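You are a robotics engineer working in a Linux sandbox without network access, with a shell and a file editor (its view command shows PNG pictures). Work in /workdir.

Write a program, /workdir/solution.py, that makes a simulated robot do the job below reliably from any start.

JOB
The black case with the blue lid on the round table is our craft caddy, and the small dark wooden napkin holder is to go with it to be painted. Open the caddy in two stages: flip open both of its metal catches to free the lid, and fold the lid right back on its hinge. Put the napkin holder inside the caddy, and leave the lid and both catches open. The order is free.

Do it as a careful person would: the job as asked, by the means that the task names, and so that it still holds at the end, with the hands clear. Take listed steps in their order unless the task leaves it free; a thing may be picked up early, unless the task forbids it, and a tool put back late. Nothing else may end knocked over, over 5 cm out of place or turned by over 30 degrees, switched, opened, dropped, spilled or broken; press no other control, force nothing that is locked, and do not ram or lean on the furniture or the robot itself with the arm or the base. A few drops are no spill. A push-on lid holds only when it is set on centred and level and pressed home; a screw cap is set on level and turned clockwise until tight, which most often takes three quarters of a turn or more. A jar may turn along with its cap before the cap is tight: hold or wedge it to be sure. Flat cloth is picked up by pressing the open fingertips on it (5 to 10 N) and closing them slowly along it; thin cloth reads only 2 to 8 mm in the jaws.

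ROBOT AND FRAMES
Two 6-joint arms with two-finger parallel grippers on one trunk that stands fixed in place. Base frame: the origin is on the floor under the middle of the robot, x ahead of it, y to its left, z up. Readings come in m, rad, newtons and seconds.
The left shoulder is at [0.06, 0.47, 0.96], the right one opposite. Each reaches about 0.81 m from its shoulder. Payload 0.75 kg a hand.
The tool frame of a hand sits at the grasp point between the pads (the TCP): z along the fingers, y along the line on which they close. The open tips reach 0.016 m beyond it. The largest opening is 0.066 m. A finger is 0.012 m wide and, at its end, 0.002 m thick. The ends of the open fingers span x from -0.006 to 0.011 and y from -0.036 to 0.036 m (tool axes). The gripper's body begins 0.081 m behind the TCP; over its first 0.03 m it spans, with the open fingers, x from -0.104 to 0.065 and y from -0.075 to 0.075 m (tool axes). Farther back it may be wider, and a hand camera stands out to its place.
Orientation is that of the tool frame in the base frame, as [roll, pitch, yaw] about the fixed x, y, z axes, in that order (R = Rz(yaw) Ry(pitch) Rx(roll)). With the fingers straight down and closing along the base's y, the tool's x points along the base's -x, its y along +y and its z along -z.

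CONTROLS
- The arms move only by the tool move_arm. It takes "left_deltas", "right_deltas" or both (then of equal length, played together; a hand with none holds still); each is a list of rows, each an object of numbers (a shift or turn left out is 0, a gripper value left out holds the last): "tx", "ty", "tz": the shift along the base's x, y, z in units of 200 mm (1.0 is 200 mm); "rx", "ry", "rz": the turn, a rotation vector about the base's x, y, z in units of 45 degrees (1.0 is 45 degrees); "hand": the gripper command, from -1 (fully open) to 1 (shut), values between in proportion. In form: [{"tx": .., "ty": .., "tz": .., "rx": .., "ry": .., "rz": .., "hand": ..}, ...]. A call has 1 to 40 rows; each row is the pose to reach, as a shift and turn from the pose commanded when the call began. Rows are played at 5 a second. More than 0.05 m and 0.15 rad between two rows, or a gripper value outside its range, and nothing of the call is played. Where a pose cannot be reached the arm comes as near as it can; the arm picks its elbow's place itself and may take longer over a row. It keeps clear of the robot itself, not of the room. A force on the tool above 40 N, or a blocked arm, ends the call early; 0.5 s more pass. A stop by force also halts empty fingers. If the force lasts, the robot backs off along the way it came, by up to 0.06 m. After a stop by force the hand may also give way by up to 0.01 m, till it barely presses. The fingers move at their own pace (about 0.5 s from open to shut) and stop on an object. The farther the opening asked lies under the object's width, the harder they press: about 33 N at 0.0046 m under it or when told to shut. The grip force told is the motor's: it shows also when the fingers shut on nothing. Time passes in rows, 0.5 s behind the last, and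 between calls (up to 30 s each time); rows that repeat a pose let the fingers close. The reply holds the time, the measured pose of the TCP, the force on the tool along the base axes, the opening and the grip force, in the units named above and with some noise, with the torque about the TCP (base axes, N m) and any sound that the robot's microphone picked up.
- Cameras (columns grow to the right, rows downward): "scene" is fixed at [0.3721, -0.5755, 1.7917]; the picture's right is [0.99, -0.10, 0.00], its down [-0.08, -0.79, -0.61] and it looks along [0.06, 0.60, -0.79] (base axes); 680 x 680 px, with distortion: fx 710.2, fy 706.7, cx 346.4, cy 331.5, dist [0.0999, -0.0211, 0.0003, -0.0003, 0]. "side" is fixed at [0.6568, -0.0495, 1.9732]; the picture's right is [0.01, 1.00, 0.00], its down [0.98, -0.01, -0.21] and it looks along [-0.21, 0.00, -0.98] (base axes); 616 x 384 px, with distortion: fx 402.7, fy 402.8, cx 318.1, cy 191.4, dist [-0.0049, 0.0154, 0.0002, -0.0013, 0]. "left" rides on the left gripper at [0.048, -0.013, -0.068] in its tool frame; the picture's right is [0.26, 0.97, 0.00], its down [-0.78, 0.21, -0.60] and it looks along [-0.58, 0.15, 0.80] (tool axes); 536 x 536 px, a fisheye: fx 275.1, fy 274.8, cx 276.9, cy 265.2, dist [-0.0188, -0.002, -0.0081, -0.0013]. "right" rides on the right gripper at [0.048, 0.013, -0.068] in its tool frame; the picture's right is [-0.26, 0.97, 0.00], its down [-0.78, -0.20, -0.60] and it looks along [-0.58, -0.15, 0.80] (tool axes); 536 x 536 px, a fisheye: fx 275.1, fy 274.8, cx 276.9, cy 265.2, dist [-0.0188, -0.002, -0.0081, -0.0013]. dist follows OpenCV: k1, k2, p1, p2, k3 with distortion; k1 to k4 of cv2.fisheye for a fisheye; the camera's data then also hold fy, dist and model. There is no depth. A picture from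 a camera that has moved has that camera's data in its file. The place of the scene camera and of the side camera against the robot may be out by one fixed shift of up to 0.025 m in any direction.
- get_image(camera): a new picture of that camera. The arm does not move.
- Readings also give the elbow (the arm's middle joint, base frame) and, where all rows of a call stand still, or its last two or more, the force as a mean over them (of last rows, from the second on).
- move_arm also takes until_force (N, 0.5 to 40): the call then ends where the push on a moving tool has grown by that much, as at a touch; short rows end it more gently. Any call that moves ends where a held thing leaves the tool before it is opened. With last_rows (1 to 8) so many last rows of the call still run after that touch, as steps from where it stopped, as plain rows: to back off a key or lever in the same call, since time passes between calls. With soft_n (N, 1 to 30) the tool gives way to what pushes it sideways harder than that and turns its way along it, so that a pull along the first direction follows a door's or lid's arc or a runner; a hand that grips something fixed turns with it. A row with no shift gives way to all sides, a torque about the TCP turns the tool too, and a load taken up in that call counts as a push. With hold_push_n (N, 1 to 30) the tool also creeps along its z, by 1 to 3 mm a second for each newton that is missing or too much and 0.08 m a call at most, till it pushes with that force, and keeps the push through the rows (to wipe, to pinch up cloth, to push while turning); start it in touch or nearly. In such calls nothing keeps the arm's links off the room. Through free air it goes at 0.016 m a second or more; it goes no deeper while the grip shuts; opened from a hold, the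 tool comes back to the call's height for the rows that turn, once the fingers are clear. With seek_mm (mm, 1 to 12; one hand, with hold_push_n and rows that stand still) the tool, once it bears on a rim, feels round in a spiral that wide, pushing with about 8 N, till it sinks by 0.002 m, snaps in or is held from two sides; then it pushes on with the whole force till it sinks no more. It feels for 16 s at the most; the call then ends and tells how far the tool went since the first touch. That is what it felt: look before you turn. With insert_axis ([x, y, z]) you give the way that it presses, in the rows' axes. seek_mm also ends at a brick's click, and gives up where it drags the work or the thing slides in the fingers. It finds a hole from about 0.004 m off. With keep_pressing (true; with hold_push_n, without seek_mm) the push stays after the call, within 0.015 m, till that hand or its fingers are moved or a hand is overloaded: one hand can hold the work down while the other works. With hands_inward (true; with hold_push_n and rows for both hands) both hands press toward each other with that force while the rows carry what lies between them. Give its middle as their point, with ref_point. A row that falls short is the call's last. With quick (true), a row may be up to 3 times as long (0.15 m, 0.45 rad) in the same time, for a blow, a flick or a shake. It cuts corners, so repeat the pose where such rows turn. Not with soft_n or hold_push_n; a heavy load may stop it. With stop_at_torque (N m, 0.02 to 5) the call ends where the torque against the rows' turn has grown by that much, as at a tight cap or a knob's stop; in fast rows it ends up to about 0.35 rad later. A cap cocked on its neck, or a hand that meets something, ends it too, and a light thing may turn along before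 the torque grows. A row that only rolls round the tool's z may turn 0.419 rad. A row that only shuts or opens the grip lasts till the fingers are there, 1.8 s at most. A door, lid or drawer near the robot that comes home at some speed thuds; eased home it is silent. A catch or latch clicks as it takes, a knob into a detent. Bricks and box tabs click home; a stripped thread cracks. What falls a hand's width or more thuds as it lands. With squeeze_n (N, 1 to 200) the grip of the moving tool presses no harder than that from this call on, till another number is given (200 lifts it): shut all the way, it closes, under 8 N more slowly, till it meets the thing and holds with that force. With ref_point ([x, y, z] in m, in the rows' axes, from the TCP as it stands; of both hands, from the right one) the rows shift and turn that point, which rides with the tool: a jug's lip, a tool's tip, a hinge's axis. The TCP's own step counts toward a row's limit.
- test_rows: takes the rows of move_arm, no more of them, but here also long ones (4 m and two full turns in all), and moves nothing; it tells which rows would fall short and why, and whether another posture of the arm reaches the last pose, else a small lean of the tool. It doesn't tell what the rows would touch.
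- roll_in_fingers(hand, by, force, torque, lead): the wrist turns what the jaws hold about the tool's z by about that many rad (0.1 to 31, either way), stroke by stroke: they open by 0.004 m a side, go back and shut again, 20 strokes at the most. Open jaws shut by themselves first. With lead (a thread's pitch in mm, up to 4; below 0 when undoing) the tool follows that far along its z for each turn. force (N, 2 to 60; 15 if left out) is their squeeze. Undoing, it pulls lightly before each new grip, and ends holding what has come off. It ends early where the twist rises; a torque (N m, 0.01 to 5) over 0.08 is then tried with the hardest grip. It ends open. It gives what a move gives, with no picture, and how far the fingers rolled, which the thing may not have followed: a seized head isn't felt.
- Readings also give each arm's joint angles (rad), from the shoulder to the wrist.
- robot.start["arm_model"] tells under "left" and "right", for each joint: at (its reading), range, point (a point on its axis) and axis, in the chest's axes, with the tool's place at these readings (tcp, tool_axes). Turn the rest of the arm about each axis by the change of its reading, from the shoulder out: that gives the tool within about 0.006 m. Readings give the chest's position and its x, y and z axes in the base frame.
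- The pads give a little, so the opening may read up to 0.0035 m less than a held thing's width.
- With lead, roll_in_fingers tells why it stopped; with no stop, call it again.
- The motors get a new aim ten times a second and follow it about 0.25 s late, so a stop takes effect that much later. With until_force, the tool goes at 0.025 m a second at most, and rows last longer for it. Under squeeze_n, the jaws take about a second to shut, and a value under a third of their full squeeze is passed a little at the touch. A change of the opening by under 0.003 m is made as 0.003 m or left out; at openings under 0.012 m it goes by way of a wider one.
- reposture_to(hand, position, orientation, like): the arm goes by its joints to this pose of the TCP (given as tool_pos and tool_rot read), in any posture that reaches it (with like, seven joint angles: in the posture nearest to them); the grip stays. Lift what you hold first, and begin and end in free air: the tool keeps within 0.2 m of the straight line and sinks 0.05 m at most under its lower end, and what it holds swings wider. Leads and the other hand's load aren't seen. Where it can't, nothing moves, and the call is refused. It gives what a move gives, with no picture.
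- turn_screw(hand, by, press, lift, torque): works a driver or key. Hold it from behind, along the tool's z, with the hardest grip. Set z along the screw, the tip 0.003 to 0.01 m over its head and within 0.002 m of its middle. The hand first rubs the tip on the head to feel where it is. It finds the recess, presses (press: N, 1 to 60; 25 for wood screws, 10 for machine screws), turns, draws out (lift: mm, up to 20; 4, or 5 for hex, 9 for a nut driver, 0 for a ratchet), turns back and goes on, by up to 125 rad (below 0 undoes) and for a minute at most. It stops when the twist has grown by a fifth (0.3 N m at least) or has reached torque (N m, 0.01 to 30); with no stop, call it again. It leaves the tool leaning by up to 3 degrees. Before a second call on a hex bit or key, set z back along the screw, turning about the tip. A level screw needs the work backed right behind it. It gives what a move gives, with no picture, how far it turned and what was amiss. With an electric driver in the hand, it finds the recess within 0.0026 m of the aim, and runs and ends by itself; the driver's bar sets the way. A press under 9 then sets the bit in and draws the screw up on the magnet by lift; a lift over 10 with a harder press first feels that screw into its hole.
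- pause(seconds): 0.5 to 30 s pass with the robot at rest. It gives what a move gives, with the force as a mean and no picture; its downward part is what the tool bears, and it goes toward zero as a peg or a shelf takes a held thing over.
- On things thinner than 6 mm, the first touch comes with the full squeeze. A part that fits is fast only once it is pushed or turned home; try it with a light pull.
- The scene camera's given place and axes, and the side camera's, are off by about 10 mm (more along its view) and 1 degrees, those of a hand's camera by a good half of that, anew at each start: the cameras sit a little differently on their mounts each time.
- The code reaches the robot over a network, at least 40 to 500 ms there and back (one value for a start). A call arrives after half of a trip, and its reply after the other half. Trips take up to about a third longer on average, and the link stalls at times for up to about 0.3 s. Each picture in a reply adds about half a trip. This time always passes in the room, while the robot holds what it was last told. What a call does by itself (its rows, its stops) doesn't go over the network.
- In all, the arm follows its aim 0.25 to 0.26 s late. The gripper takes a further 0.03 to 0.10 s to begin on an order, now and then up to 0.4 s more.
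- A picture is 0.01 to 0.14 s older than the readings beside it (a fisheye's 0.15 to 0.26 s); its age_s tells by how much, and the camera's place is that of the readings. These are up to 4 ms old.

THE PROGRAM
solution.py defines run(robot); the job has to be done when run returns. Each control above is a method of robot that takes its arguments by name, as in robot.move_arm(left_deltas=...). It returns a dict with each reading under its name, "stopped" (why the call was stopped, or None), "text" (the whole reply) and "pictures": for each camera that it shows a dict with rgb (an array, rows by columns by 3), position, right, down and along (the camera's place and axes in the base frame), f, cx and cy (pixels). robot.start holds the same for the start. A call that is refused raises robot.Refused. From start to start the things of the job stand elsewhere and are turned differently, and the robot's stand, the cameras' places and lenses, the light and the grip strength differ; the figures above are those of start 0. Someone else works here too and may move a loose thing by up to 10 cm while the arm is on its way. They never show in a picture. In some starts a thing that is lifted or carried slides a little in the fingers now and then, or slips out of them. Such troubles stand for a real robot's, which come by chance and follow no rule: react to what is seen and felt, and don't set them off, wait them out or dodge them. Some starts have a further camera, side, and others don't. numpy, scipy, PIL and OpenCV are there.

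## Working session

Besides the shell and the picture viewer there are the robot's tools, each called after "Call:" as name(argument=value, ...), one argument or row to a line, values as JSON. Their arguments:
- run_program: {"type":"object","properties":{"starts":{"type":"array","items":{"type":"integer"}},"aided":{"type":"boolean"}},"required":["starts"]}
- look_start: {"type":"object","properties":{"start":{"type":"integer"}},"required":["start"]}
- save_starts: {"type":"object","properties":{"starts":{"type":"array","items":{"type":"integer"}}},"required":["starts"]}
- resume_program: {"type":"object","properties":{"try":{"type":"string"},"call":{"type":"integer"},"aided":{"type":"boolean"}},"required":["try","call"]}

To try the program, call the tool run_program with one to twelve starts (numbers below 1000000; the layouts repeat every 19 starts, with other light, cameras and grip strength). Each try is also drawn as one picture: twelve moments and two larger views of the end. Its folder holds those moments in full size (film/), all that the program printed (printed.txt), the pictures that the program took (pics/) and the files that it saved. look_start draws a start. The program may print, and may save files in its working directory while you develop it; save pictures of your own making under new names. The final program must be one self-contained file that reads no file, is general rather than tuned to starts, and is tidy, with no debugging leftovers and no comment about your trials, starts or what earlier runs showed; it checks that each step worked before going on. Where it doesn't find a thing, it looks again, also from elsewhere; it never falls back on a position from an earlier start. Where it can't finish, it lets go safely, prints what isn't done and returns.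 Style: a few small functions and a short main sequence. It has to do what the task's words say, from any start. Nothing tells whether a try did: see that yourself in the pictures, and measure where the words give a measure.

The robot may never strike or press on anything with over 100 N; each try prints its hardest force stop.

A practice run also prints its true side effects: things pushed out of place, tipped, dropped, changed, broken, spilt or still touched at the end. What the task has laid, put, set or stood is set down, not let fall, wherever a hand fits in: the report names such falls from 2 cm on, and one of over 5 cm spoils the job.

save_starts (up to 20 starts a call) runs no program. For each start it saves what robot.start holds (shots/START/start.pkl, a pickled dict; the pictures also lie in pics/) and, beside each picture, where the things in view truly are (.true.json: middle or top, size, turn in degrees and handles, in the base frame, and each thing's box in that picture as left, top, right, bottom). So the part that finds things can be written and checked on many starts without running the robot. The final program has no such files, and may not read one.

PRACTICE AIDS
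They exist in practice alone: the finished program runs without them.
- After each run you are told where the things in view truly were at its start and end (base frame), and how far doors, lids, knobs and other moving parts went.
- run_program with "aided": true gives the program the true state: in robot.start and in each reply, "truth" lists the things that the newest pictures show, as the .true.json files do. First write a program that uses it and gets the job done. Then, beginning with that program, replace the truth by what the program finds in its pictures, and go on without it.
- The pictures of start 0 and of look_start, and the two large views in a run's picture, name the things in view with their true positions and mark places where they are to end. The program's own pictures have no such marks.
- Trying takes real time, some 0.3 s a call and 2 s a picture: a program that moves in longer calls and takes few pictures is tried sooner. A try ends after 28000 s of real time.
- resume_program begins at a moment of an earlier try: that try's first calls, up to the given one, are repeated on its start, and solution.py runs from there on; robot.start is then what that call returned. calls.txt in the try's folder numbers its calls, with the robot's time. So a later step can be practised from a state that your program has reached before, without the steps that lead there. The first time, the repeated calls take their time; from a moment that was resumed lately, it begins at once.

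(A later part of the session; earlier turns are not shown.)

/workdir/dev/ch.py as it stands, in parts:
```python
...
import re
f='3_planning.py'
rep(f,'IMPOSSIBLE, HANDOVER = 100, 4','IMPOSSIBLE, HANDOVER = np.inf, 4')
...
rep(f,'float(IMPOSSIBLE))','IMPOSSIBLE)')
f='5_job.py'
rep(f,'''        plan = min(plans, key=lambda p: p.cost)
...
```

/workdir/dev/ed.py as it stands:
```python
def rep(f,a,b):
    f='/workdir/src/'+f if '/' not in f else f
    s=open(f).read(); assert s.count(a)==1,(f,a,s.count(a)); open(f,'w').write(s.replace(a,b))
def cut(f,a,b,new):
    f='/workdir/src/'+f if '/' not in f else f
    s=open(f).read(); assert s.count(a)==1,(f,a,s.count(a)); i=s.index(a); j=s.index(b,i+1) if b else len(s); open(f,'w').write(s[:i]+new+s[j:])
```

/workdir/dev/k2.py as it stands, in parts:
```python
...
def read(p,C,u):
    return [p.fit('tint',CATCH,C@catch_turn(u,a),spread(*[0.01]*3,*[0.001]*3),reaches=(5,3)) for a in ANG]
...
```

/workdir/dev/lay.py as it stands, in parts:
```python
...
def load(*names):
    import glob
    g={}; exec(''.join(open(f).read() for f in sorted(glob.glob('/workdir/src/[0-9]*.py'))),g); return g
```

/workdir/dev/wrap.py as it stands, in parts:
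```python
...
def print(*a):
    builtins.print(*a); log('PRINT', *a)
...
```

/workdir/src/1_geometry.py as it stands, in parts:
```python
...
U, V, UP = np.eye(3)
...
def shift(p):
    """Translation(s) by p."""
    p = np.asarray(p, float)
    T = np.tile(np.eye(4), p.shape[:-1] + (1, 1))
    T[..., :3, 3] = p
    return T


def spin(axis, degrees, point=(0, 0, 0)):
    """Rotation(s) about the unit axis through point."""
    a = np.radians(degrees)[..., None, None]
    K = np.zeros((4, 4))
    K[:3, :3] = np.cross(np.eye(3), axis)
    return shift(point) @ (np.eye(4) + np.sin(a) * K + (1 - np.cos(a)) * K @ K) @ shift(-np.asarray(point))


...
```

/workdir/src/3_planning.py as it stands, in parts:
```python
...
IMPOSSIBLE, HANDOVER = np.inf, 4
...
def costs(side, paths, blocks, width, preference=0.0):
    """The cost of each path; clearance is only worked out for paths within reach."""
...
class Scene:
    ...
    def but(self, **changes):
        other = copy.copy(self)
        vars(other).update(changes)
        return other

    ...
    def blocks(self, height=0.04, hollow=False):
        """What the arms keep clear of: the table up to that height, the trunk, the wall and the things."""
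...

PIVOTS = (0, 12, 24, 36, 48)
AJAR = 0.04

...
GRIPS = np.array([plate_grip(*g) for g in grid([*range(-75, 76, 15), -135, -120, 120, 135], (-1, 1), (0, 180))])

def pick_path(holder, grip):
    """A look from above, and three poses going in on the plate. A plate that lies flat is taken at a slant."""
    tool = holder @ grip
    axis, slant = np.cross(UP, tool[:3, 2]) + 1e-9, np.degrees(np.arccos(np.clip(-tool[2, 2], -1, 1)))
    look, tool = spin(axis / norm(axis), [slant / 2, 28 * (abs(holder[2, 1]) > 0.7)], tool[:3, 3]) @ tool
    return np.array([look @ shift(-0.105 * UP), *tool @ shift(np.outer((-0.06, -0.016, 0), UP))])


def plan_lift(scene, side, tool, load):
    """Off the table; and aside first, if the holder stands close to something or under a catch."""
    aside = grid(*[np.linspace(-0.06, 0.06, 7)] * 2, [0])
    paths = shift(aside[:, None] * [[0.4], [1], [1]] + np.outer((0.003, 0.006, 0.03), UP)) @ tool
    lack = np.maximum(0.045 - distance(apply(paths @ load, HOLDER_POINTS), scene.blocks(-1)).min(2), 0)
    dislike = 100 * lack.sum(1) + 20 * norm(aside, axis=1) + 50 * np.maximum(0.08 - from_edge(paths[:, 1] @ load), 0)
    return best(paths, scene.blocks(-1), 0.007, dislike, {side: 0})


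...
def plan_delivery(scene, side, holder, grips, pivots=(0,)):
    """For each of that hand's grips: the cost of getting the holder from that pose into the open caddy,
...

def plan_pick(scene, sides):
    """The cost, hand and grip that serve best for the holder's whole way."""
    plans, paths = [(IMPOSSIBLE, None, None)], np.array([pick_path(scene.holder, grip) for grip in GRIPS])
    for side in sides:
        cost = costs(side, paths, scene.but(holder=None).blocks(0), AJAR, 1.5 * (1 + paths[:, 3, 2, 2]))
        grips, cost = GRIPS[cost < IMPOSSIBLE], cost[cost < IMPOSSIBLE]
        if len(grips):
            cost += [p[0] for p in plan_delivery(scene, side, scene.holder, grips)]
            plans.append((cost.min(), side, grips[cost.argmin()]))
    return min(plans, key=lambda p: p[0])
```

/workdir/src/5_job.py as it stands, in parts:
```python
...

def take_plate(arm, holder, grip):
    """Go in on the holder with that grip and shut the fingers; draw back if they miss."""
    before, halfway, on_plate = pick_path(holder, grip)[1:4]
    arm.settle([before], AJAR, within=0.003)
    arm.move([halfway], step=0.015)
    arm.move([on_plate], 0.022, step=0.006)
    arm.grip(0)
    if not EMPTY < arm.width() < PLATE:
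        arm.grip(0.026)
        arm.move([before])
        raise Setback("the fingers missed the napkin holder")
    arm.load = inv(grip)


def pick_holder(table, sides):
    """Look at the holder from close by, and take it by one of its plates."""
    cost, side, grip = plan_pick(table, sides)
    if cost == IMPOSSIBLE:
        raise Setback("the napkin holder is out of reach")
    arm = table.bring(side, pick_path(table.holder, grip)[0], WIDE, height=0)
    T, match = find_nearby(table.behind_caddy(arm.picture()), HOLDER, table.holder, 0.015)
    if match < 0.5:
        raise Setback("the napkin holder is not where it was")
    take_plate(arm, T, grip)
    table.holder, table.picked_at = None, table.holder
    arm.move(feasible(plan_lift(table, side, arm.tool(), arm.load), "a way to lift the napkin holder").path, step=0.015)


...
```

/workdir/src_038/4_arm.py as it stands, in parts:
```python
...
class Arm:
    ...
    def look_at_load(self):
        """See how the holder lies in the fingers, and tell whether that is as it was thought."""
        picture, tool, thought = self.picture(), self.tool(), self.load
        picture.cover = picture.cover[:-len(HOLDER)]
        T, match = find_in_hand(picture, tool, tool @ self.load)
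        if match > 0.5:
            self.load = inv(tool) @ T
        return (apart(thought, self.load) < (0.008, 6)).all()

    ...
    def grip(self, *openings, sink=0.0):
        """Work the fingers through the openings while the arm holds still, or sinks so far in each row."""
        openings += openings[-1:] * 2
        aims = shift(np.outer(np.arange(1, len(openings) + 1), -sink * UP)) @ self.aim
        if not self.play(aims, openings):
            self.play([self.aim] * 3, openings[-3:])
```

```bash
cd /workdir; cat src/2_models.py; cat dev/p8.txt
```

```text
# ---------------------------------------------------------------- shapes

BACKGROUND, DARK, METAL, BLUE, IGNORED = range(5)


class Solid:
    """A convex body of one kind of surface. It is looked at from the origin."""

    def __init__(self, points, kind):
        hull = ConvexHull(points)
        self.points, self.kind, self.faces = points, kind, hull.equations
        self.planes = np.unique(hull.equations.round(7), axis=0)
        self.edges = np.array([(i, j, *np.delete(hull.simplices[i], k)) for i, row in enumerate(hull.neighbors)
                               for k, j in enumerate(row) if i < j and norm(self.faces[i] - self.faces[j]) > 1e-6])

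    def outline(self, gap, creases):
        """Points gap (rad) apart on the silhouette, and on the creases within it if wanted; and their outward normals."""
        one, other = (self.faces[self.edges[:, :2], 3] > 0).T
        edges = self.edges[one | other if creases else one ^ other]
        a, b = self.points[edges[:, 2]], self.points[edges[:, 3]]
        normals = np.cross(a, b)
        size = norm(normals, axis=1)
        normals *= (np.sign(-normals @ self.points.mean(0)) / size)[:, None]
        count = np.maximum(1, np.round(size / norm(a, axis=1) / norm(b, axis=1) / gap)).astype(int)
        i = np.repeat(np.arange(len(count)), count)
        t = (np.arange(len(i)) - (np.cumsum(count) - count)[i] + 0.5) / count[i]
        return a[i] + t[:, None] * (b - a)[i], normals[i]

    def depth(self, rays):
        slope = rays @ self.planes[:, :3].T + 1e-13
        t = -self.planes[:, 3] / slope
        near, far = np.where(slope < 0, t, 0).max(1), np.where(slope >= 0, t, np.inf).min(1)
        return np.where(near < far, near, np.inf)


def placed(T, solids, kind=None):
    moved = [copy.copy(s) for s in solids]
    for s in moved:
        s.points, s.faces, s.planes = apply(T, s.points), s.faces @ inv(T), s.planes @ inv(T)
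        s.kind = s.kind if kind is None else kind
    return moved


def rounded(a, b, z, r=0.0135):
    return np.array([(i * (a - r + r * np.cos(t)), j * (b - r + r * np.sin(t)), z)
                     for i, j, t in grid((-1, 1), (-1, 1), np.linspace(0, np.pi / 2, 4))])


HINGE, PIVOT = np.array([0, 0.106, 0.124]), np.array([0, -0.112, 0.104])
FREE, FREED = 10.0, 22.0
FLOOR, RIM, LID_TOP, HOOK_EDGE = 0.004, 0.123, 0.179, -0.0846
CATCHES, CATCH_OPEN, LID_OPEN = (-0.112, 0.112), 95.0, 105.0

BODY = [Solid(np.vstack([rounded(0.1933, 0.0971, 0), rounded(0.1995, 0.1037, RIM)]), DARK)] + [
    Solid(grid((u - 0.024, u + 0.024), (-0.111, -0.1), (0.092, 0.138)), IGNORED) for u in CATCHES]
LID = [Solid(np.vstack([rounded(0.2, 0.104, 0.124)] + [
           rounded(0.1836 + 0.0146 * np.cos(t), 0.0875 + 0.0146 * np.cos(t), 0.1645 + 0.0146 * np.sin(t))
           for t in np.linspace(0.1, np.pi / 2, 4)]), BLUE),
       Solid(grid((-0.034, 0.034), (-0.1102, -0.1), (0.127, 0.133)), BLUE),
       Solid(grid((-0.068, 0.068), (-0.0103, 0.0103), (0.188, 0.1946)), METAL)] + [
    Solid(np.vstack([grid([s * 0.068], (-0.0103, 0.0103), (0.188, 0.1946)),
                     grid((s * 0.076, s * 0.084), (-0.0103, 0.0103), [LID_TOP])]), METAL) for s in (-1, 1)]
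CATCH = [Solid(grid((-0.0163, 0.0163), (-0.116, -0.112), (0.102, 0.1844)), METAL),
         Solid(grid((-0.0163, 0.0163), (-0.116, HOOK_EDGE), (0.1814, 0.1844)), METAL),
         Solid(grid((-0.0103, 0.0103), (-0.131, -0.116), (0.17, 0.176)), METAL)]
HOLDER = [Solid(grid((-0.05, 0.05), (s * 0.018, s * 0.025), (0.0002, 0.075)), DARK) for s in (-1, 1)] + [
    Solid(grid((-0.0498, 0.0498), (-0.0248, 0.0248), (0, 0.008)), DARK)]
HOLDER_BOUNDS = (-0.05, -0.025, 0), (0.05, 0.025, 0.075)
HOLDER_POINTS, HOLDER_MIDDLE = grid(*map(np.linspace, *HOLDER_BOUNDS, (5, 3, 4))), 0.0375 * UP
RESTS = [shift(height * UP) @ spin(axis, angle) @ shift(-HOLDER_MIDDLE)
         for axis, angle, height in ((V, 0, 0.0375), (V, 90, 0.05), (V, 180, 0.0375), (U, 90, 0.025))]
FINGER = [Solid(np.vstack([grid((-0.0006, 0.0093), (0, 0.002), [0.0153]),
                           grid((-0.0175, 0.02), (0.0044, 0.022), [-0.035])]), DARK),
          Solid(grid((-0.024, 0.03), (0.004, 0.04), (-0.085, -0.031)), IGNORED)]


def lid_turn(angle):
    return spin(U, -np.asarray(angle, float), HINGE)


def catch_turn(u, angle):
    return shift(u * U) @ spin(U, float(angle), PIVOT)


def caddy_shape(catches, lid):
    return BODY + placed(lid_turn(lid), LID) + [s for u, a in catches.items() for s in placed(catch_turn(u, a), CATCH)]


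def finger_shape(width):
    one = placed(shift(width / 2 * V), FINGER)
    return one + placed(np.diag([1.0, -1, 1, 1]), one)


# ---------------------------------------------------------------- vision

class Picture:
    """A camera picture, the camera's pose, and solids (in the camera's frame) that hide part of the view."""

    def __init__(self, data):
        self.lens, self.cover = data, []
        self.pose = pose(data["position"], Rotation.from_matrix(np.column_stack([data[k] for k in ("right", "down", "along")])))
        rgb = np.asarray(data["rgb"], np.float32)
        self.channels = {"blue": rgb[..., 2] - rgb[..., 0], "dark": -60 * np.log(rgb.max(-1) + 12),
                         "tint": gaussian_filter(np.log(rgb + 12) @ [90, 0, 90j], 1)}

    def pixels(self, points):
        """Rows and columns of points given in the camera's frame."""
        lens, k = self.lens, self.lens["dist"]
        x, y, z = np.moveaxis(points, -1, 0)
        if lens["model"] == "fisheye":
            r = np.hypot(x, y) + 1e-12
            t = np.arctan2(r, z)
            s = np.where(t < 1.07, t * np.polyval([*k[::-1], 1], t * t), 9) / r
            a, b = x * s, y * s
        else:
            x, y = x / z, y / z
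            r = np.minimum(x * x + y * y, 1.5)
            s = 1 + r * (k[0] + r * (k[1] + r * k[4]))
            a, b = x * s + 2 * k[2] * x * y + k[3] * (r + 2 * x * x), y * s + k[2] * (r + 2 * y * y) + 2 * k[3] * x * y
        return [lens["fy"] * b + lens["cy"], lens["f"] * a + lens["cx"]]

    def sample(self, channel, points, blur=0):
        return map_coordinates(gaussian_filter(self.channels[channel], blur), self.pixels(points), order=1, cval=np.nan)

    def see(self, channel, points, blur=0):
        return self.sample(channel, apply(inv(self.pose), points), blur)

    def cast(self, solids, rays):
        """Which solid each ray meets first (-1: none), and its kind."""
        solids = solids + self.cover
        depths = np.array([s.depth(rays) for s in solids])
        first = np.where(np.isfinite(depths.min(0)), depths.argmin(0), -1)
        return first, np.array([s.kind for s in solids] + [BACKGROUND])[first]

    def shows(self, points):
        """Which of the points are in the picture and not hidden."""
        return np.isfinite(self.see("blue", points)) & (self.cast([], apply(inv(self.pose), points))[0] < 0)

    def edges(self, channel, solids, gap):
        """Visible edge points, normals one pixel long, and a function that turns steps across them into contrast.

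        For the tint, any step on any edge counts; else only steps of the right sign, on outlines."""
        f = self.lens["f"]
        lines = [s.outline(gap / f, channel == "tint") for s in solids]
        points, normals = (np.vstack(part) for part in zip(*lines))
        owner = np.repeat(np.arange(len(lines)), [len(line[0]) for line in lines])
        normals *= norm(points, axis=1)[:, None] / f
        first, kinds = self.cast(solids, np.vstack([points + k * normals for k in (-2.5, -0.3, 0.3, 3)]))
        deep, inner, outer, beyond = kinds.reshape(4, -1)
        keep = (first.reshape(4, -1)[1] == owner) & (deep == inner) & (outer == beyond) & np.isfinite(self.sample("blue", points))
        if channel == "tint":
            keep &= np.maximum(inner, outer) < IGNORED
            return points[keep], normals[keep], np.abs
        keep &= (inner != outer) & (np.maximum(inner, outer) == BLUE) | (inner == DARK) & (outer == BACKGROUND)
        return points[keep], normals[keep], partial(np.multiply, np.sign(inner - outer)[keep])

    def search(self, channel, shape, T, moves, width):
        """T after that one of the moves which lays the shape's edges on the most contrast."""
        to_camera = inv(self.pose)
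        points, normals, contrast = self.edges(channel, placed(to_camera @ T, shape), 10)
        inner, outer = (self.sample(channel, apply(to_camera @ moves @ self.pose, points + k * normals), width / 2)
                        for k in (-width, width))
        return moves[np.nan_to_num(np.clip(contrast(inner - outer), -40, 40)).sum(1).argmax()] @ T

    def offsets(self, channel, solids, reach):
        """Edge points, their normals, how many pixels off the picture has each edge, and whether it has one."""
        points, normals, contrast = self.edges(channel, solids, 4)
        across = self.sample(channel, points + np.multiply.outer(np.arange(-reach - 3, reach + 4), normals))
        step = np.nan_to_num(contrast(sliding_window_view(across, 7, 0) @ [0.2, 0.4, 0.4, 0, -0.4, -0.4, -0.2])).T
        peak = (np.minimum(step, 60 + 0.2 * step) * (1 - 0.5 * np.linspace(-1, 1, 2 * reach + 1)**2)).argmax(1)
        j = np.clip(peak, 1, 2 * reach - 1)
        a, b, c = (step[np.arange(len(j)), j + k] for k in (-1, 0, 1))
        return points, normals, j - reach + np.clip((a - c) / (2 * np.minimum(a + c - 2 * b, -1e-6)), -1, 1), (b > 14) & (peak == j)

    def fit(self, channel, shape, T, slack, centre=None, reaches=(20, 14, 9, 6, 4, 3), shifted=(0, 0, 0)):
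        """Lay the shape's edges on the picture's. Returns the pose, and the share of its visible edges that were found.

        slack is the covariance of its turn and shift, in the frame centre; shifted is how much of that T has used."""
        centre = T if centre is None else centre
        frame, prior, total = inv(centre) @ self.pose, inv(slack), np.r_[np.zeros(3), shifted]
        for reach in reaches:
            points, normals, off, found = self.offsets(channel, placed(inv(self.pose) @ T, shape), reach)
            n = normals @ frame[:3, :3].T / (normals**2).sum(1)[:, None]
            J, off, x = np.hstack([np.cross(apply(frame, points), n), n])[found], off[found], np.zeros(6)
            for scale in np.maximum(0.7, 0.7 * reach * 0.6 ** np.arange(8)):
                weight = 0.2 / scale**2 / (1 + ((off - J @ x) / scale)**2)**2
                x = np.linalg.solve(J.T @ (weight[:, None] * J) + prior, J.T @ (weight * off) - prior @ total)
            total += x
            T = centre @ pose(x[3:], Rotation.from_rotvec(x[:3])) @ inv(centre) @ T
        return T, (np.abs(off - J @ x) < 1.3).sum() / (len(points) + 12)

    def likeliest(self, T, shapes, points):
        """Index of the shape that best tells which of the points (in T's frame) look blue."""
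        T = inv(self.pose) @ T
        rays = apply(T, points)
        blue = self.sample("blue", rays)
        kinds = np.array([self.cast(placed(T, shape), rays)[1] for shape in shapes])
        vote = np.nan_to_num(np.clip(blue / np.nanpercentile(np.r_[blue, [60]], 90) - 0.45, -0.3, 0.3))
        return ((kinds == BLUE) @ vote).argmax()


ON_TABLE = spread(1e-4, 1e-4, 0.2, 0.05, 0.05, 1e-4)
SEEN_FROM_HAND = spread(0.04, 0.04, 0.2, 0.03, 0.03, 0.01)


def slides(reach, step, turns=(0,), centre=(0, 0, 0)):
    """Moves over the table."""
    g = grid(*[np.arange(-reach, reach + 1e-6, step)] * 2, turns)
    return shift(g * [1, 1, 0]) @ spin(UP, g[:, 2], centre)


def find_caddy(picture):
    """Pose and match of the shut caddy, from the largest blue oblong at the height of its lid."""
    cells = grid(np.arange(0.1, 1.1, 0.008), np.arange(-0.7, 0.7, 0.008), [TABLE + 0.17]).reshape(125, -1, 3)
    blue = np.nan_to_num(np.clip(picture.see("blue", cells) - 15, 0, 55)).astype(np.float32)
    around = grid(range(-32, 33), range(-32, 33), [0]) * 0.008
    guesses = []
    for yaw in range(0, 180, 5):
        inside = (np.abs(apply(spin(UP, -yaw), around)) < (0.2, 0.104, 1)).all(1)
        score = cv2.filter2D(blue, -1, (inside / inside.sum()).reshape(65, 65), borderType=cv2.BORDER_CONSTANT)
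        guesses.append((score.max(), yaw, cells.reshape(-1, 3)[score.argmax()]))
    _, yaw, middle = max(guesses, key=lambda g: g[0])
    shape, fits = caddy_shape(dict.fromkeys(CATCHES, 0), 0), []
    for T in level(shift(middle)) @ spin(UP, [yaw, yaw + 180]):
        T = picture.search("blue", shape, T, slides(0.04, 0.008, (-8, -4, 0, 4, 8), middle), 6)
        fits.append(picture.fit("blue", shape, T, spread(0.02, 0.02, 0.1, 0.03, 0.03, 0.02)))
    return max(fits, key=lambda f: f[1])


def dark_shapes(picture, caddy):
    """Rough poses of dark shapes of the holder's size with brighter table round them, the likeliest first; and how dark."""
    spots = grid(np.arange(0.3, 0.9, 0.008), np.arange(-0.6, 0.62, 0.008), [TABLE])
    spots = spots[(np.abs(apply(inv(caddy), spots)) > (0.21, 0.115, 1)).any(1)]
    table = np.nanpercentile(picture.see("dark", spots), 35)
    spots = spots[picture.see("dark", spots + 0.02 * UP, 1) > table + 30]
    poses = (shift(spots)[:, None] @ spin(UP, np.arange(0, 180, 15))).reshape(-1, 4, 4)
    inner = grid(np.linspace(-0.042, 0.042, 4), (-0.02, 0.02), (0.008, 0.038, 0.066))
    outer = np.vstack([grid(np.linspace(-0.05, 0.05, 4), (-0.036, 0.036), (0, 0.08)), grid((-0.061, 0.061), (-0.02, 0.02), (0, 0.08))])
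    inside, outside = (np.clip(np.nan_to_num(picture.see("dark", apply(poses, p), 1) - table, nan=30), 15, 55) for p in (inner, outer))
    order = np.argsort(outside.mean(1) - 2 * inside.mean(1))
    while len(order):
        yield poses[order[0]], np.mean(inside[order[0]] > 30)
        order = order[norm((poses[order] - poses[order[0]])[:, :3, 3], axis=1) > 0.012]


def find_standing(picture, caddy, slack):
    """Pose and match of the likeliest napkin holder that stands on the table."""
    fits = [(None, 0)]
    for (guess, darkness), coarse in product(islice(dark_shapes(picture, caddy), 6), ((), (24, 16, 12))):
        T, match = picture.fit("dark", HOLDER, guess, slack, reaches=(*coarse, 8, 6, 4, 3))
        fits.append((T, match * darkness))
    return max(fits, key=lambda f: f[1])


def best_fit(picture, shape, guesses, slack):
    """Pose and match of the holder's shape, from the best of the guesses and from slides of that along its plates."""
    def best_of(poses):
        return max((picture.fit("tint", shape, T, slack, reaches=(10, 7, 5, 3)) for T in poses), key=lambda f: f[1])

    steps = np.arange(-0.03, 0.031, 0.003)
    return best_of(best_of(guesses)[0] @ shift([*np.outer(steps, U), *np.outer(steps, UP)]))


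def find_nearby(picture, shape, T, rise):
    """Pose and match of the holder's shape, expected near T and at most rise above or below it."""
    moves = shift(grid(*[np.arange(-r, r + 1e-6, 0.003) for r in (0.036, 0.036, rise)]))
    guesses = [picture.search("tint", shape, spin(UP, turn, T[:3, 3]) @ T, moves, 4) for turn in range(-8, 9, 4)]
    return best_fit(picture, shape, guesses, spread(*[0.04] * 3, *[0.01] * 3))


def find_lying(picture, point):
    """Pose and match of the holder, resting on any of its sides near that point of the ground."""
    guesses = [picture.search("tint", HOLDER, shift(point) @ spin(UP, turn) @ rest, slides(0.08, 0.004), 3)
               for rest in RESTS for turn in range(0, 360, 12)]
    T, match = best_fit(picture, HOLDER, guesses, spread(0.03, 0.03, 0.15, 0.01, 0.01, 0.008))
    return T, match * min(1, 2 * picture.shows(apply(T, HOLDER_POINTS)).mean())


def find_in_hand(picture, tool, T):
    """Pose and match of the holder, thought to be at T. It may have slid and swung, or be held by its other plate."""
    steps = np.arange(-0.018, 0.019, 0.003)
    moves = tool @ shift(grid(steps, [0], steps)) @ inv(tool)
    loads = inv(tool) @ T @ shift(np.outer((0, 2), V * apply(inv(T) @ tool, TIP)))
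    guesses = [picture.search("tint", HOLDER, tool @ spin(V, angle, TIP) @ shift(out * UP) @ load, moves, 5)
               for load, angle, out in product(loads, range(-56, 57, 8), (-0.01, 0.012))]
    return best_fit(picture, HOLDER, guesses, spread(0.01, 0.2, 0.01, 0.012, 0.001, 0.012))


def find_clutter(picture):
    """Middles of small deep blue things, such as reels, that stand free on the table."""
    cells = grid(np.linspace(0.36, 0.8, 111), np.arange(-0.66, 0.5, 0.004), [TABLE + 0.02]).reshape(111, -1, 3)
    brightness = np.exp(-picture.see("dark", cells) / 60)
    labels, count = label(picture.see("blue", cells) > np.maximum(40, 0.32 * brightness))
    blobs = [cells[labels == k + 1] for k in range(count)]
    return [blob.mean(0) for blob in blobs if 8 < len(blob) < 200 and picture.shows(blob).all()]
 inf 100 (0.59 -0.07 -69) 5.8r/0.6r 4.5l/1.0l away0 lateinf earlyinf fing20.9r d0.597 pickinf
 4.1 102 (0.52 -0.07 -22) 4.1r/0.8r 1.3r/0.2r away0 late3.2 earlyinf fing1.4r d0.545 pick7.1
 3.5 101 (0.64 -0.16 -30) S3.5r 1.2r/0.4r 0.2r/0.2r S1.4r away26 late5.0 early5.6 fing1.6r d0.556 pick13.6
 inf 104 (0.62 -0.08 -77) 5.1r/0.7r 14.9l/1.7l away0 lateinf earlyinf finginfl d0.674 pickinf
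 2.6 103 (0.54 -0.21 -157) S0.3r 1.8r/1.7r 0.0r/0.2r S0.2r away0 late3.2 earlyinf hand0.6r d0.537 pick10.6
 inf 105 (0.63 -0.09 -66) infl/1.5r 25.3l/2.0l away0 lateinf earlyinf finginfl d0.663 pickinf
 2.7 107 (0.59 -0.11 -89) 1.4r/0.3r S2.7r 1.4r/0.4r S1.7r away26 late4.2 early5.5 fing1.5r d0.559 pick10.6
 4.5 108 (0.56 -0.25 15) 4.5r/2.6r 0.4r/0.3r away0 late4.9 early6.2 fing2.2r d0.555 pick10.7
 2.8 106 (0.65 -0.28 -169) S0.7r 1.7r/1.9r 0.0r/0.3r S0.7r away0 late3.5 earlyinf hand0.7r d0.539 pick11.0
 2.4 109 (0.51 -0.10 -81) 0.8r/0.2r 2.4l/0.7r away0 late3.2 earlyinf fing0.9r d0.547 pick9.1
 2.5 111 (0.51 -0.23 -89) 0.2r/0.2r 0.9r/0.3r away0 late3.5 earlyinf fing1.0r d0.481 pick10.1
 2.5 112 (0.52 -0.29 -93) 0.8r/0.3r 0.2r/0.2r away0 late3.7 earlyinf fing1.2r d0.466 pick10.0
 4.7 113 (0.50 -0.24 -165) 2.9r/4.7r 0.0r/0.4r away0 late2.8 earlyinf hand0.2r d0.518 pick10.7
 3.7 110 (0.50 -0.03 -174) S1.3r 3.7l/0.8l 0.6l/0.2l S1.3r away26 late2.1 earlyinf hand1.0r d0.537 pick4.7
 3.9 114 (0.61 -0.24 -104) 3.9r/0.9r 0.6r/0.2r away0 late3.5 earlyinf fing0.9r d0.538 pick10.5
 2.6 116 (0.59 -0.25 -33) 2.6r/0.7r 0.5r/0.2r away0 late3.1 earlyinf fing0.7r d0.540 pick9.6
 2.6 115 (0.59 -0.14 -149) S0.7r 2.6r/2.3r 0.0r/0.3r S0.6r away26 late3.6 earlyinf hand1.3r d0.558 pick9.3
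 8.0 117 (0.63 -0.24 -68) 4.1r/0.5r 4.1r/0.5r S8.0r away26 late4.6 early5.9 fing1.9r d0.552 pick11.0
 2.9 119 (0.58 -0.29 -77) 1.8r/0.2r 1.4r/0.3r away0 late5.6 early6.9 fing2.9r d0.510 pick10.8
 2.6 118 (0.60 -0.13 -95) S2.0r 1.4r/0.4r 0.2r/0.2r S1.4r away26 late3.9 earlyinf fing1.3r d0.554 pick10.3
 5.2 121 (0.59 -0.18 -22) 5.2r/1.2r 0.6r/0.2r away0 late3.5 earlyinf fing1.2r d0.552 pick9.3
 inf 122 (0.61 -0.27 -5) S0.5r 1.6r/0.6r 0.0r/0.2r away100 lateinf earlyinf fing0.4r d0.513 pickinf
 2.6 120 (0.63 -0.28 -142) S0.6r 2.1r/0.8r 0.0r/0.2r S0.3r away26 late3.8 earlyinf fing1.3r d0.538 pick10.2
 2.1 123 (0.60 -0.28 -149) S0.3r 2.1r/0.7r 0.0r/0.2r S0.3r away0 late2.7 earlyinf fing0.7r d0.532 pick7.9
 4.4 124 (0.65 -0.20 -45) S4.4r 1.3r/0.3r 0.9r/0.2r S1.8r away26 late4.2 early5.7 fing1.7r d0.564 pick10.0
 2.6 125 (0.63 -0.11 -113) S2.0r 1.8r/0.6r 0.0r/0.2r S1.4r away26 late4.0 early5.9 fing1.9r d0.570 pick8.4
 3.0 127 (0.50 -0.22 -132) 3.0r/0.8r 0.0r/0.2r away0 late3.1 earlyinf fing0.4r d0.539 pick10.5
 3.7 128 (0.54 -0.29 14) 3.1r/1.9r 0.0r/0.3r away0 late5.2 early5.5 hand1.5r d0.564 pick14.6
 3.5 129 (0.55 -0.21 -6) 3.5r/0.9r 0.3r/0.2r away0 late3.4 earlyinf fing0.9r d0.527 pick10.1
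 3.4 130 (0.56 -0.27 -131) 3.4r/0.9r 0.1r/0.2r away0 late3.4 earlyinf fing0.7r d0.498 pick10.9
 inf 131 (0.63 -0.07 -62) infl/2.4r 6.8l/1.8l away0 lateinf earlyinf finginfl d0.647 pickinf
 2.6 126 (0.57 -0.02 -125) S1.4r 2.1l/0.2l 1.6l/0.3l S1.2r away26 late4.2 early5.7 fing1.7r d0.553 pick9.7
 2.6 132 (0.51 0.01 -39) S1.2l 2.6r/0.3r 1.4l/0.3r S1.2l away26 late1.9 earlyinf hand0.7l d0.538 pick4.8
 3.3 133 (0.65 -0.10 -119) S2.6r 3.3r/0.9r 0.2r/0.2r S1.6r away26 late4.7 early6.5 fing2.5r d0.570 pick8.8
 3.5 134 (0.61 -0.04 -153) S1.9r 3.5l/0.6l 2.2l/0.3l S1.9r away26 late3.9 earlyinf hand1.3r d0.557 pick10.3
 4.9 136 (0.51 -0.27 -171) 2.8r/4.9r 0.0r/0.5r away0 late2.9 earlyinf hand0.2r d0.504 pick11.1
 inf 135 (0.58 -0.19 -6) S0.6r 1.6r/0.6r 0.0r/0.2r away75 lateinf earlyinf fing0.4r d0.518 pickinf
 4.9 138 (0.58 0.01 -77) 4.9r/0.8r 1.5l/0.5l S3.5l away26 late3.9 earlyinf fing3.1l d0.576 pick3.1
 2.7 137 (0.63 -0.19 -105) S1.6r 1.5r/0.5r 0.1r/0.2r S1.1r away26 late4.0 early5.3 fing1.3r d0.555 pick10.7
 inf 139 (0.61 -0.21 -12) S0.9r 1.4r/0.5r 0.0r/0.2r away100 lateinf earlyinf fing0.5r d0.511 pickinf
 2.4 141 (0.55 -0.19 -83) 1.0r/0.2r 2.0r/0.4r away0 late3.4 earlyinf fing1.0r d0.527 pick9.7
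20.4 140 (0.60 -0.06 -47) S20.4l 1.8r/0.3r 2.0r/0.2r S3.4l away26 late5.2 early8.1 hand4.1l d0.588 pick4.5
 2.1 143 (0.55 -0.25 -101) 1.4r/0.4r 0.2r/0.2r away0 late2.8 earlyinf fing0.7r d0.510 pick8.6
 2.6 142 (0.49 -0.26 -59) 0.5r/0.2r 0.5r/0.2r S0.6r away0 late4.5 early5.9 fing1.9r d0.466 pick10.6
 4.6 145 (0.54 -0.05 -195) S3.7l 4.6l/1.1l 0.5l/0.2l S3.2l away26 late3.9 earlyinf hand2.7r d0.571 pick4.9
 2.4 144 (0.62 -0.28 -132) S0.5r 1.9r/0.7r 0.0r/0.2r S0.5r away0 late3.1 earlyinf fing0.7r d0.527 pick9.5
 4.9 147 (0.49 -0.30 -182) 1.7r/4.9r 0.0r/0.5r away0 late3.2 earlyinf hand0.1r d0.522 pick12.4
 inf 148 (0.59 -0.09 -40) infl/1.4r 5.9r/0.6r away0 lateinf earlyinf fing8.4r d0.592 pickinf
 3.5 149 (0.50 -0.20 -148) 3.5r/3.4r 0.0r/0.3r away0 late3.4 earlyinf hand0.7r d0.522 pick10.9
 2.6 146 (0.62 -0.15 -106) S1.7r 1.2r/0.5r 0.1r/0.2r S1.1r away26 late3.5 earlyinf fing1.3r d0.544 pick8.9
 3.5 151 (0.57 -0.16 -46) 3.0r/0.4r 3.4r/0.3r away0 late5.7 early6.1 fing2.1r d0.553 pick14.1
 2.3 150 (0.62 -0.26 -130) S0.8r 1.5r/0.6r 0.0r/0.2r S0.8r away0 late3.0 earlyinf fing0.7r d0.533 pick9.1
 inf 153 (0.64 -0.09 -172) infl/infl 5.5r/2.9l away0 late6.8 early10.8 hand2.7r d0.577 pick16.7
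 2.3 152 (0.52 -0.20 -185) S0.3r 1.1r/2.2r 0.0r/0.4r S0.3r away0 late2.5 earlyinf hand0.3r d0.525 pick9.0
 inf 154 (0.63 -0.13 -195) infl/infl S2.5r 1.4l/0.5l S2.3r away0 late4.0 earlyinf hand1.5r d0.555 pick9.7
 4.6 156 (0.51 -0.30 -175) 2.4r/4.6r 0.0r/0.5r away0 late2.4 earlyinf hand0.1r d0.534 pick9.3
 1.9 157 (0.56 0.04 -14) S1.7l 1.9r/0.5r 0.6r/0.2r S1.7l away0 late1.7 earlyinf hand1.1l d0.543 pick2.2
 3.0 155 (0.51 -0.05 -162) S1.8r 1.9l/0.5l 0.7l/0.2l S1.8r away0 late3.8 earlyinf hand0.8r d0.527 pick12.0
 3.7 159 (0.52 -0.12 -99) 3.7r/1.0r 0.2r/0.2r away0 late3.8 earlyinf fing0.9r d0.531 pick11.6
 2.4 158 (0.57 -0.28 -36) 1.5r/0.5r 0.2r/0.2r away0 late3.1 earlyinf fing0.7r d0.518 pick9.5
 2.4 160 (0.55 -0.30 -95) 0.9r/0.3r 0.3r/0.2r away0 late3.5 earlyinf fing1.1r d0.483 pick9.8
 inf 162 (0.50 -0.21 -60) 0.8r/0.2r 0.8r/0.2r away0 lateinf earlyinf fing5.9r d0.506 pickinf
 3.3 161 (0.56 -0.02 -145) S1.4r 3.3l/0.5l 1.6r/0.3l S1.3r away26 late3.5 earlyinf hand1.1r d0.537 pick9.8
 4.3 163 (0.62 -0.29 -76) 2.9r/0.3r 2.6r/0.3r away0 late7.9 early8.3 fing4.3r d0.564 pick14.4
 3.4 164 (0.58 -0.29 -174) S0.3r 1.5r/1.8r 0.0r/0.3r S0.2r away0 late3.7 earlyinf hand0.3r d0.508 pick13.6
 3.6 166 (0.56 -0.24 -124) 3.6r/0.9r 0.3r/0.2r away0 late3.2 earlyinf fing0.8r d0.482 pick9.9
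 4.2 165 (0.56 -0.07 -33) S4.2r 1.2r/0.3r 0.8r/0.2r S2.6r away26 late3.6 earlyinf fing2.2r d0.566 pick5.6
 2.5 168 (0.53 -0.28 -23) 1.1r/0.5r 0.1r/0.2r away0 late3.0 earlyinf fing0.6r d0.499 pick9.9
 3.5 167 (0.55 0.01 -2) S3.5l 1.7r/0.5r 0.1r/0.2r S3.5l away26 late2.2 earlyinf hand1.6l d0.550 pick2.4
 2.9 169 (0.57 -0.14 -133) S0.7r 2.3r/0.8r 0.0r/0.2r S0.9r away0 late3.8 earlyinf fing0.9r d0.548 pick11.4
```

```bash
cd /workdir; cp -r src src_044; cat dev/ed.py; cat > dev/e50.py <<'E'
from ed import *
rep('4_arm.py','''        if match > 0.5:
            self.load''','''        if match > 0.57:
            self.load''')
# pick with slant
cut('3_planning.py','def pick_path(','def plan_lift(','''def pick_path(holder, grip, slant=0):
    """A look from above, and three poses going in on the plate, slanting in from its outside."""
    outward = np.cross(grip[:3, 1] * np.sign(grip[1, 1] * grip[1, 3]), grip[:3, 2])
    tool = holder @ spin(outward, slant, grip[:3, 3]) @ grip
    axis, lean = np.cross(UP, tool[:3, 2]) + 1e-9, np.degrees(np.arccos(np.clip(-tool[2, 2], -1, 1)))
    look = spin(axis / norm(axis), lean / 2, tool[:3, 3]) @ tool
    return np.array([look @ shift(-0.105 * UP), *tool @ shift(np.outer((-0.06, -0.016, 0), UP))])


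''')
s=open('/workdir/src/3_planning.py').read()
s=s[:s.index('def plan_pick(')]+'''def plan_pick(scene, sides):
    """The cost, hand, grip and slant that serve best for the holder's whole way."""
    plans = [(IMPOSSIBLE, None, None, None)]
    paths = np.array([[pick_path(scene.holder, grip, slant) for slant in SLANTS] for grip in GRIPS])
    for side in sides:
        cost = costs(side, paths, scene.but(holder=None).blocks(0), AJAR, 1.5 * (1 + paths[..., 3, 2, 2]) + SLANTS / 4)
        grips, cost = (a[cost.min(1) < IMPOSSIBLE] for a in (GRIPS, cost))
        if len(grips):
            cost += [p[:1] for p in plan_delivery(scene, side, scene.holder, grips)]
            i, j = np.unravel_index(cost.argmin(), cost.shape)
            plans.append((cost[i, j], side, grips[i], SLANTS[j]))
    return min(plans, key=lambda p: p[0])
'''
open('/workdir/src/3_planning.py','w').write(s)
rep('3_planning.py','PIVOTS = (0, 12, 24, 36, 48)\n','PIVOTS, SLANTS = (0, 12, 24, 36, 48), np.array([0, 15, 28])\n')
rep('5_job.py','def take_plate(arm, holder, grip):','def take_plate(arm, holder, grip, slant=0):')
rep('5_job.py','pick_path(holder, grip)[1:4]','pick_path(holder, grip, slant)[1:]')
rep('5_job.py','cost, side, grip = plan_pick(table, sides)','cost, side, grip, slant = plan_pick(table, sides)')
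rep('5_job.py','pick_path(table.holder, grip)[0]','pick_path(table.holder, grip, slant)[0]')
rep('5_job.py','    take_plate(arm, T, grip)\n','    take_plate(arm, T, grip, slant)\n')
E
cd dev; ./py e50.py; cat > t50.py <<'E'
from lay import *; G=load(); globals().update(G)
for g in GRIPS[[20,21,22,23,8,9]]:
    p=pick_path(np.eye(4),g,28); print(g[:3,3].round(3), p[3][:3,2].round(2))
E
./py t50.py; timeout 500 ./py p8.py 122 135 139 162 100
```

```text
def rep(f,a,b):
    f='/workdir/src/'+f if '/' not in f else f
    s=open(f).read(); assert s.count(a)==1,(f,a,s.count(a)); open(f,'w').write(s.replace(a,b))
def cut(f,a,b,new):
    f='/workdir/src/'+f if '/' not in f else f
    s=open(f).read(); assert s.count(a)==1,(f,a,s.count(a)); i=s.index(a); j=s.index(b,i+1) if b else len(s); open(f,'w').write(s[:i]+new+s[j:])
[ 0.004 -0.022  0.054] [ 0.    0.47 -0.88]
[-0.005 -0.022  0.054] [ 0.    0.47 -0.88]
[0.004 0.022 0.054] [ 0.   -0.47 -0.88]
[-0.005  0.022  0.054] [ 0.   -0.47 -0.88]
[ 0.034 -0.022  0.046] [-0.62  0.47 -0.62]
[ 0.028 -0.022  0.052] [-0.62  0.47 -0.62]multiprocessing.pool.RemoteTraceback: 
"""
Traceback (most recent call last):
  File "/workdir/dev/p8.py", line 25, in one
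    t.lid=LID_OPEN if l<=e else 0.0; c,sd,g=plan_pick(t,SHOULDER); o.append(f'pick{c:.1f}'); W+=[min(p.cost,e),c/4,100*apart(t.caddy,t.home)[0]]
                                     ^^^^^^
ValueError: too many values to unpack (expected 3)
"""

The above exception was the direct cause of the following exception:

Traceback (most recent call last):
  File "/workdir/dev/p8.py", line 27, in <module>
    if __name__=='__main__': Pool(2).map(one,[int(a) for a in sys.argv[1:]] or range(100,170),1)
                             ~~~~~~~~~~~^^^^^^^^^^^^^^^^^^^^^^^^^^^^^^^^^^^^^^^^^^^^^^^^^^^^^^^^
ValueError: too many values to unpack (expected 3)
```

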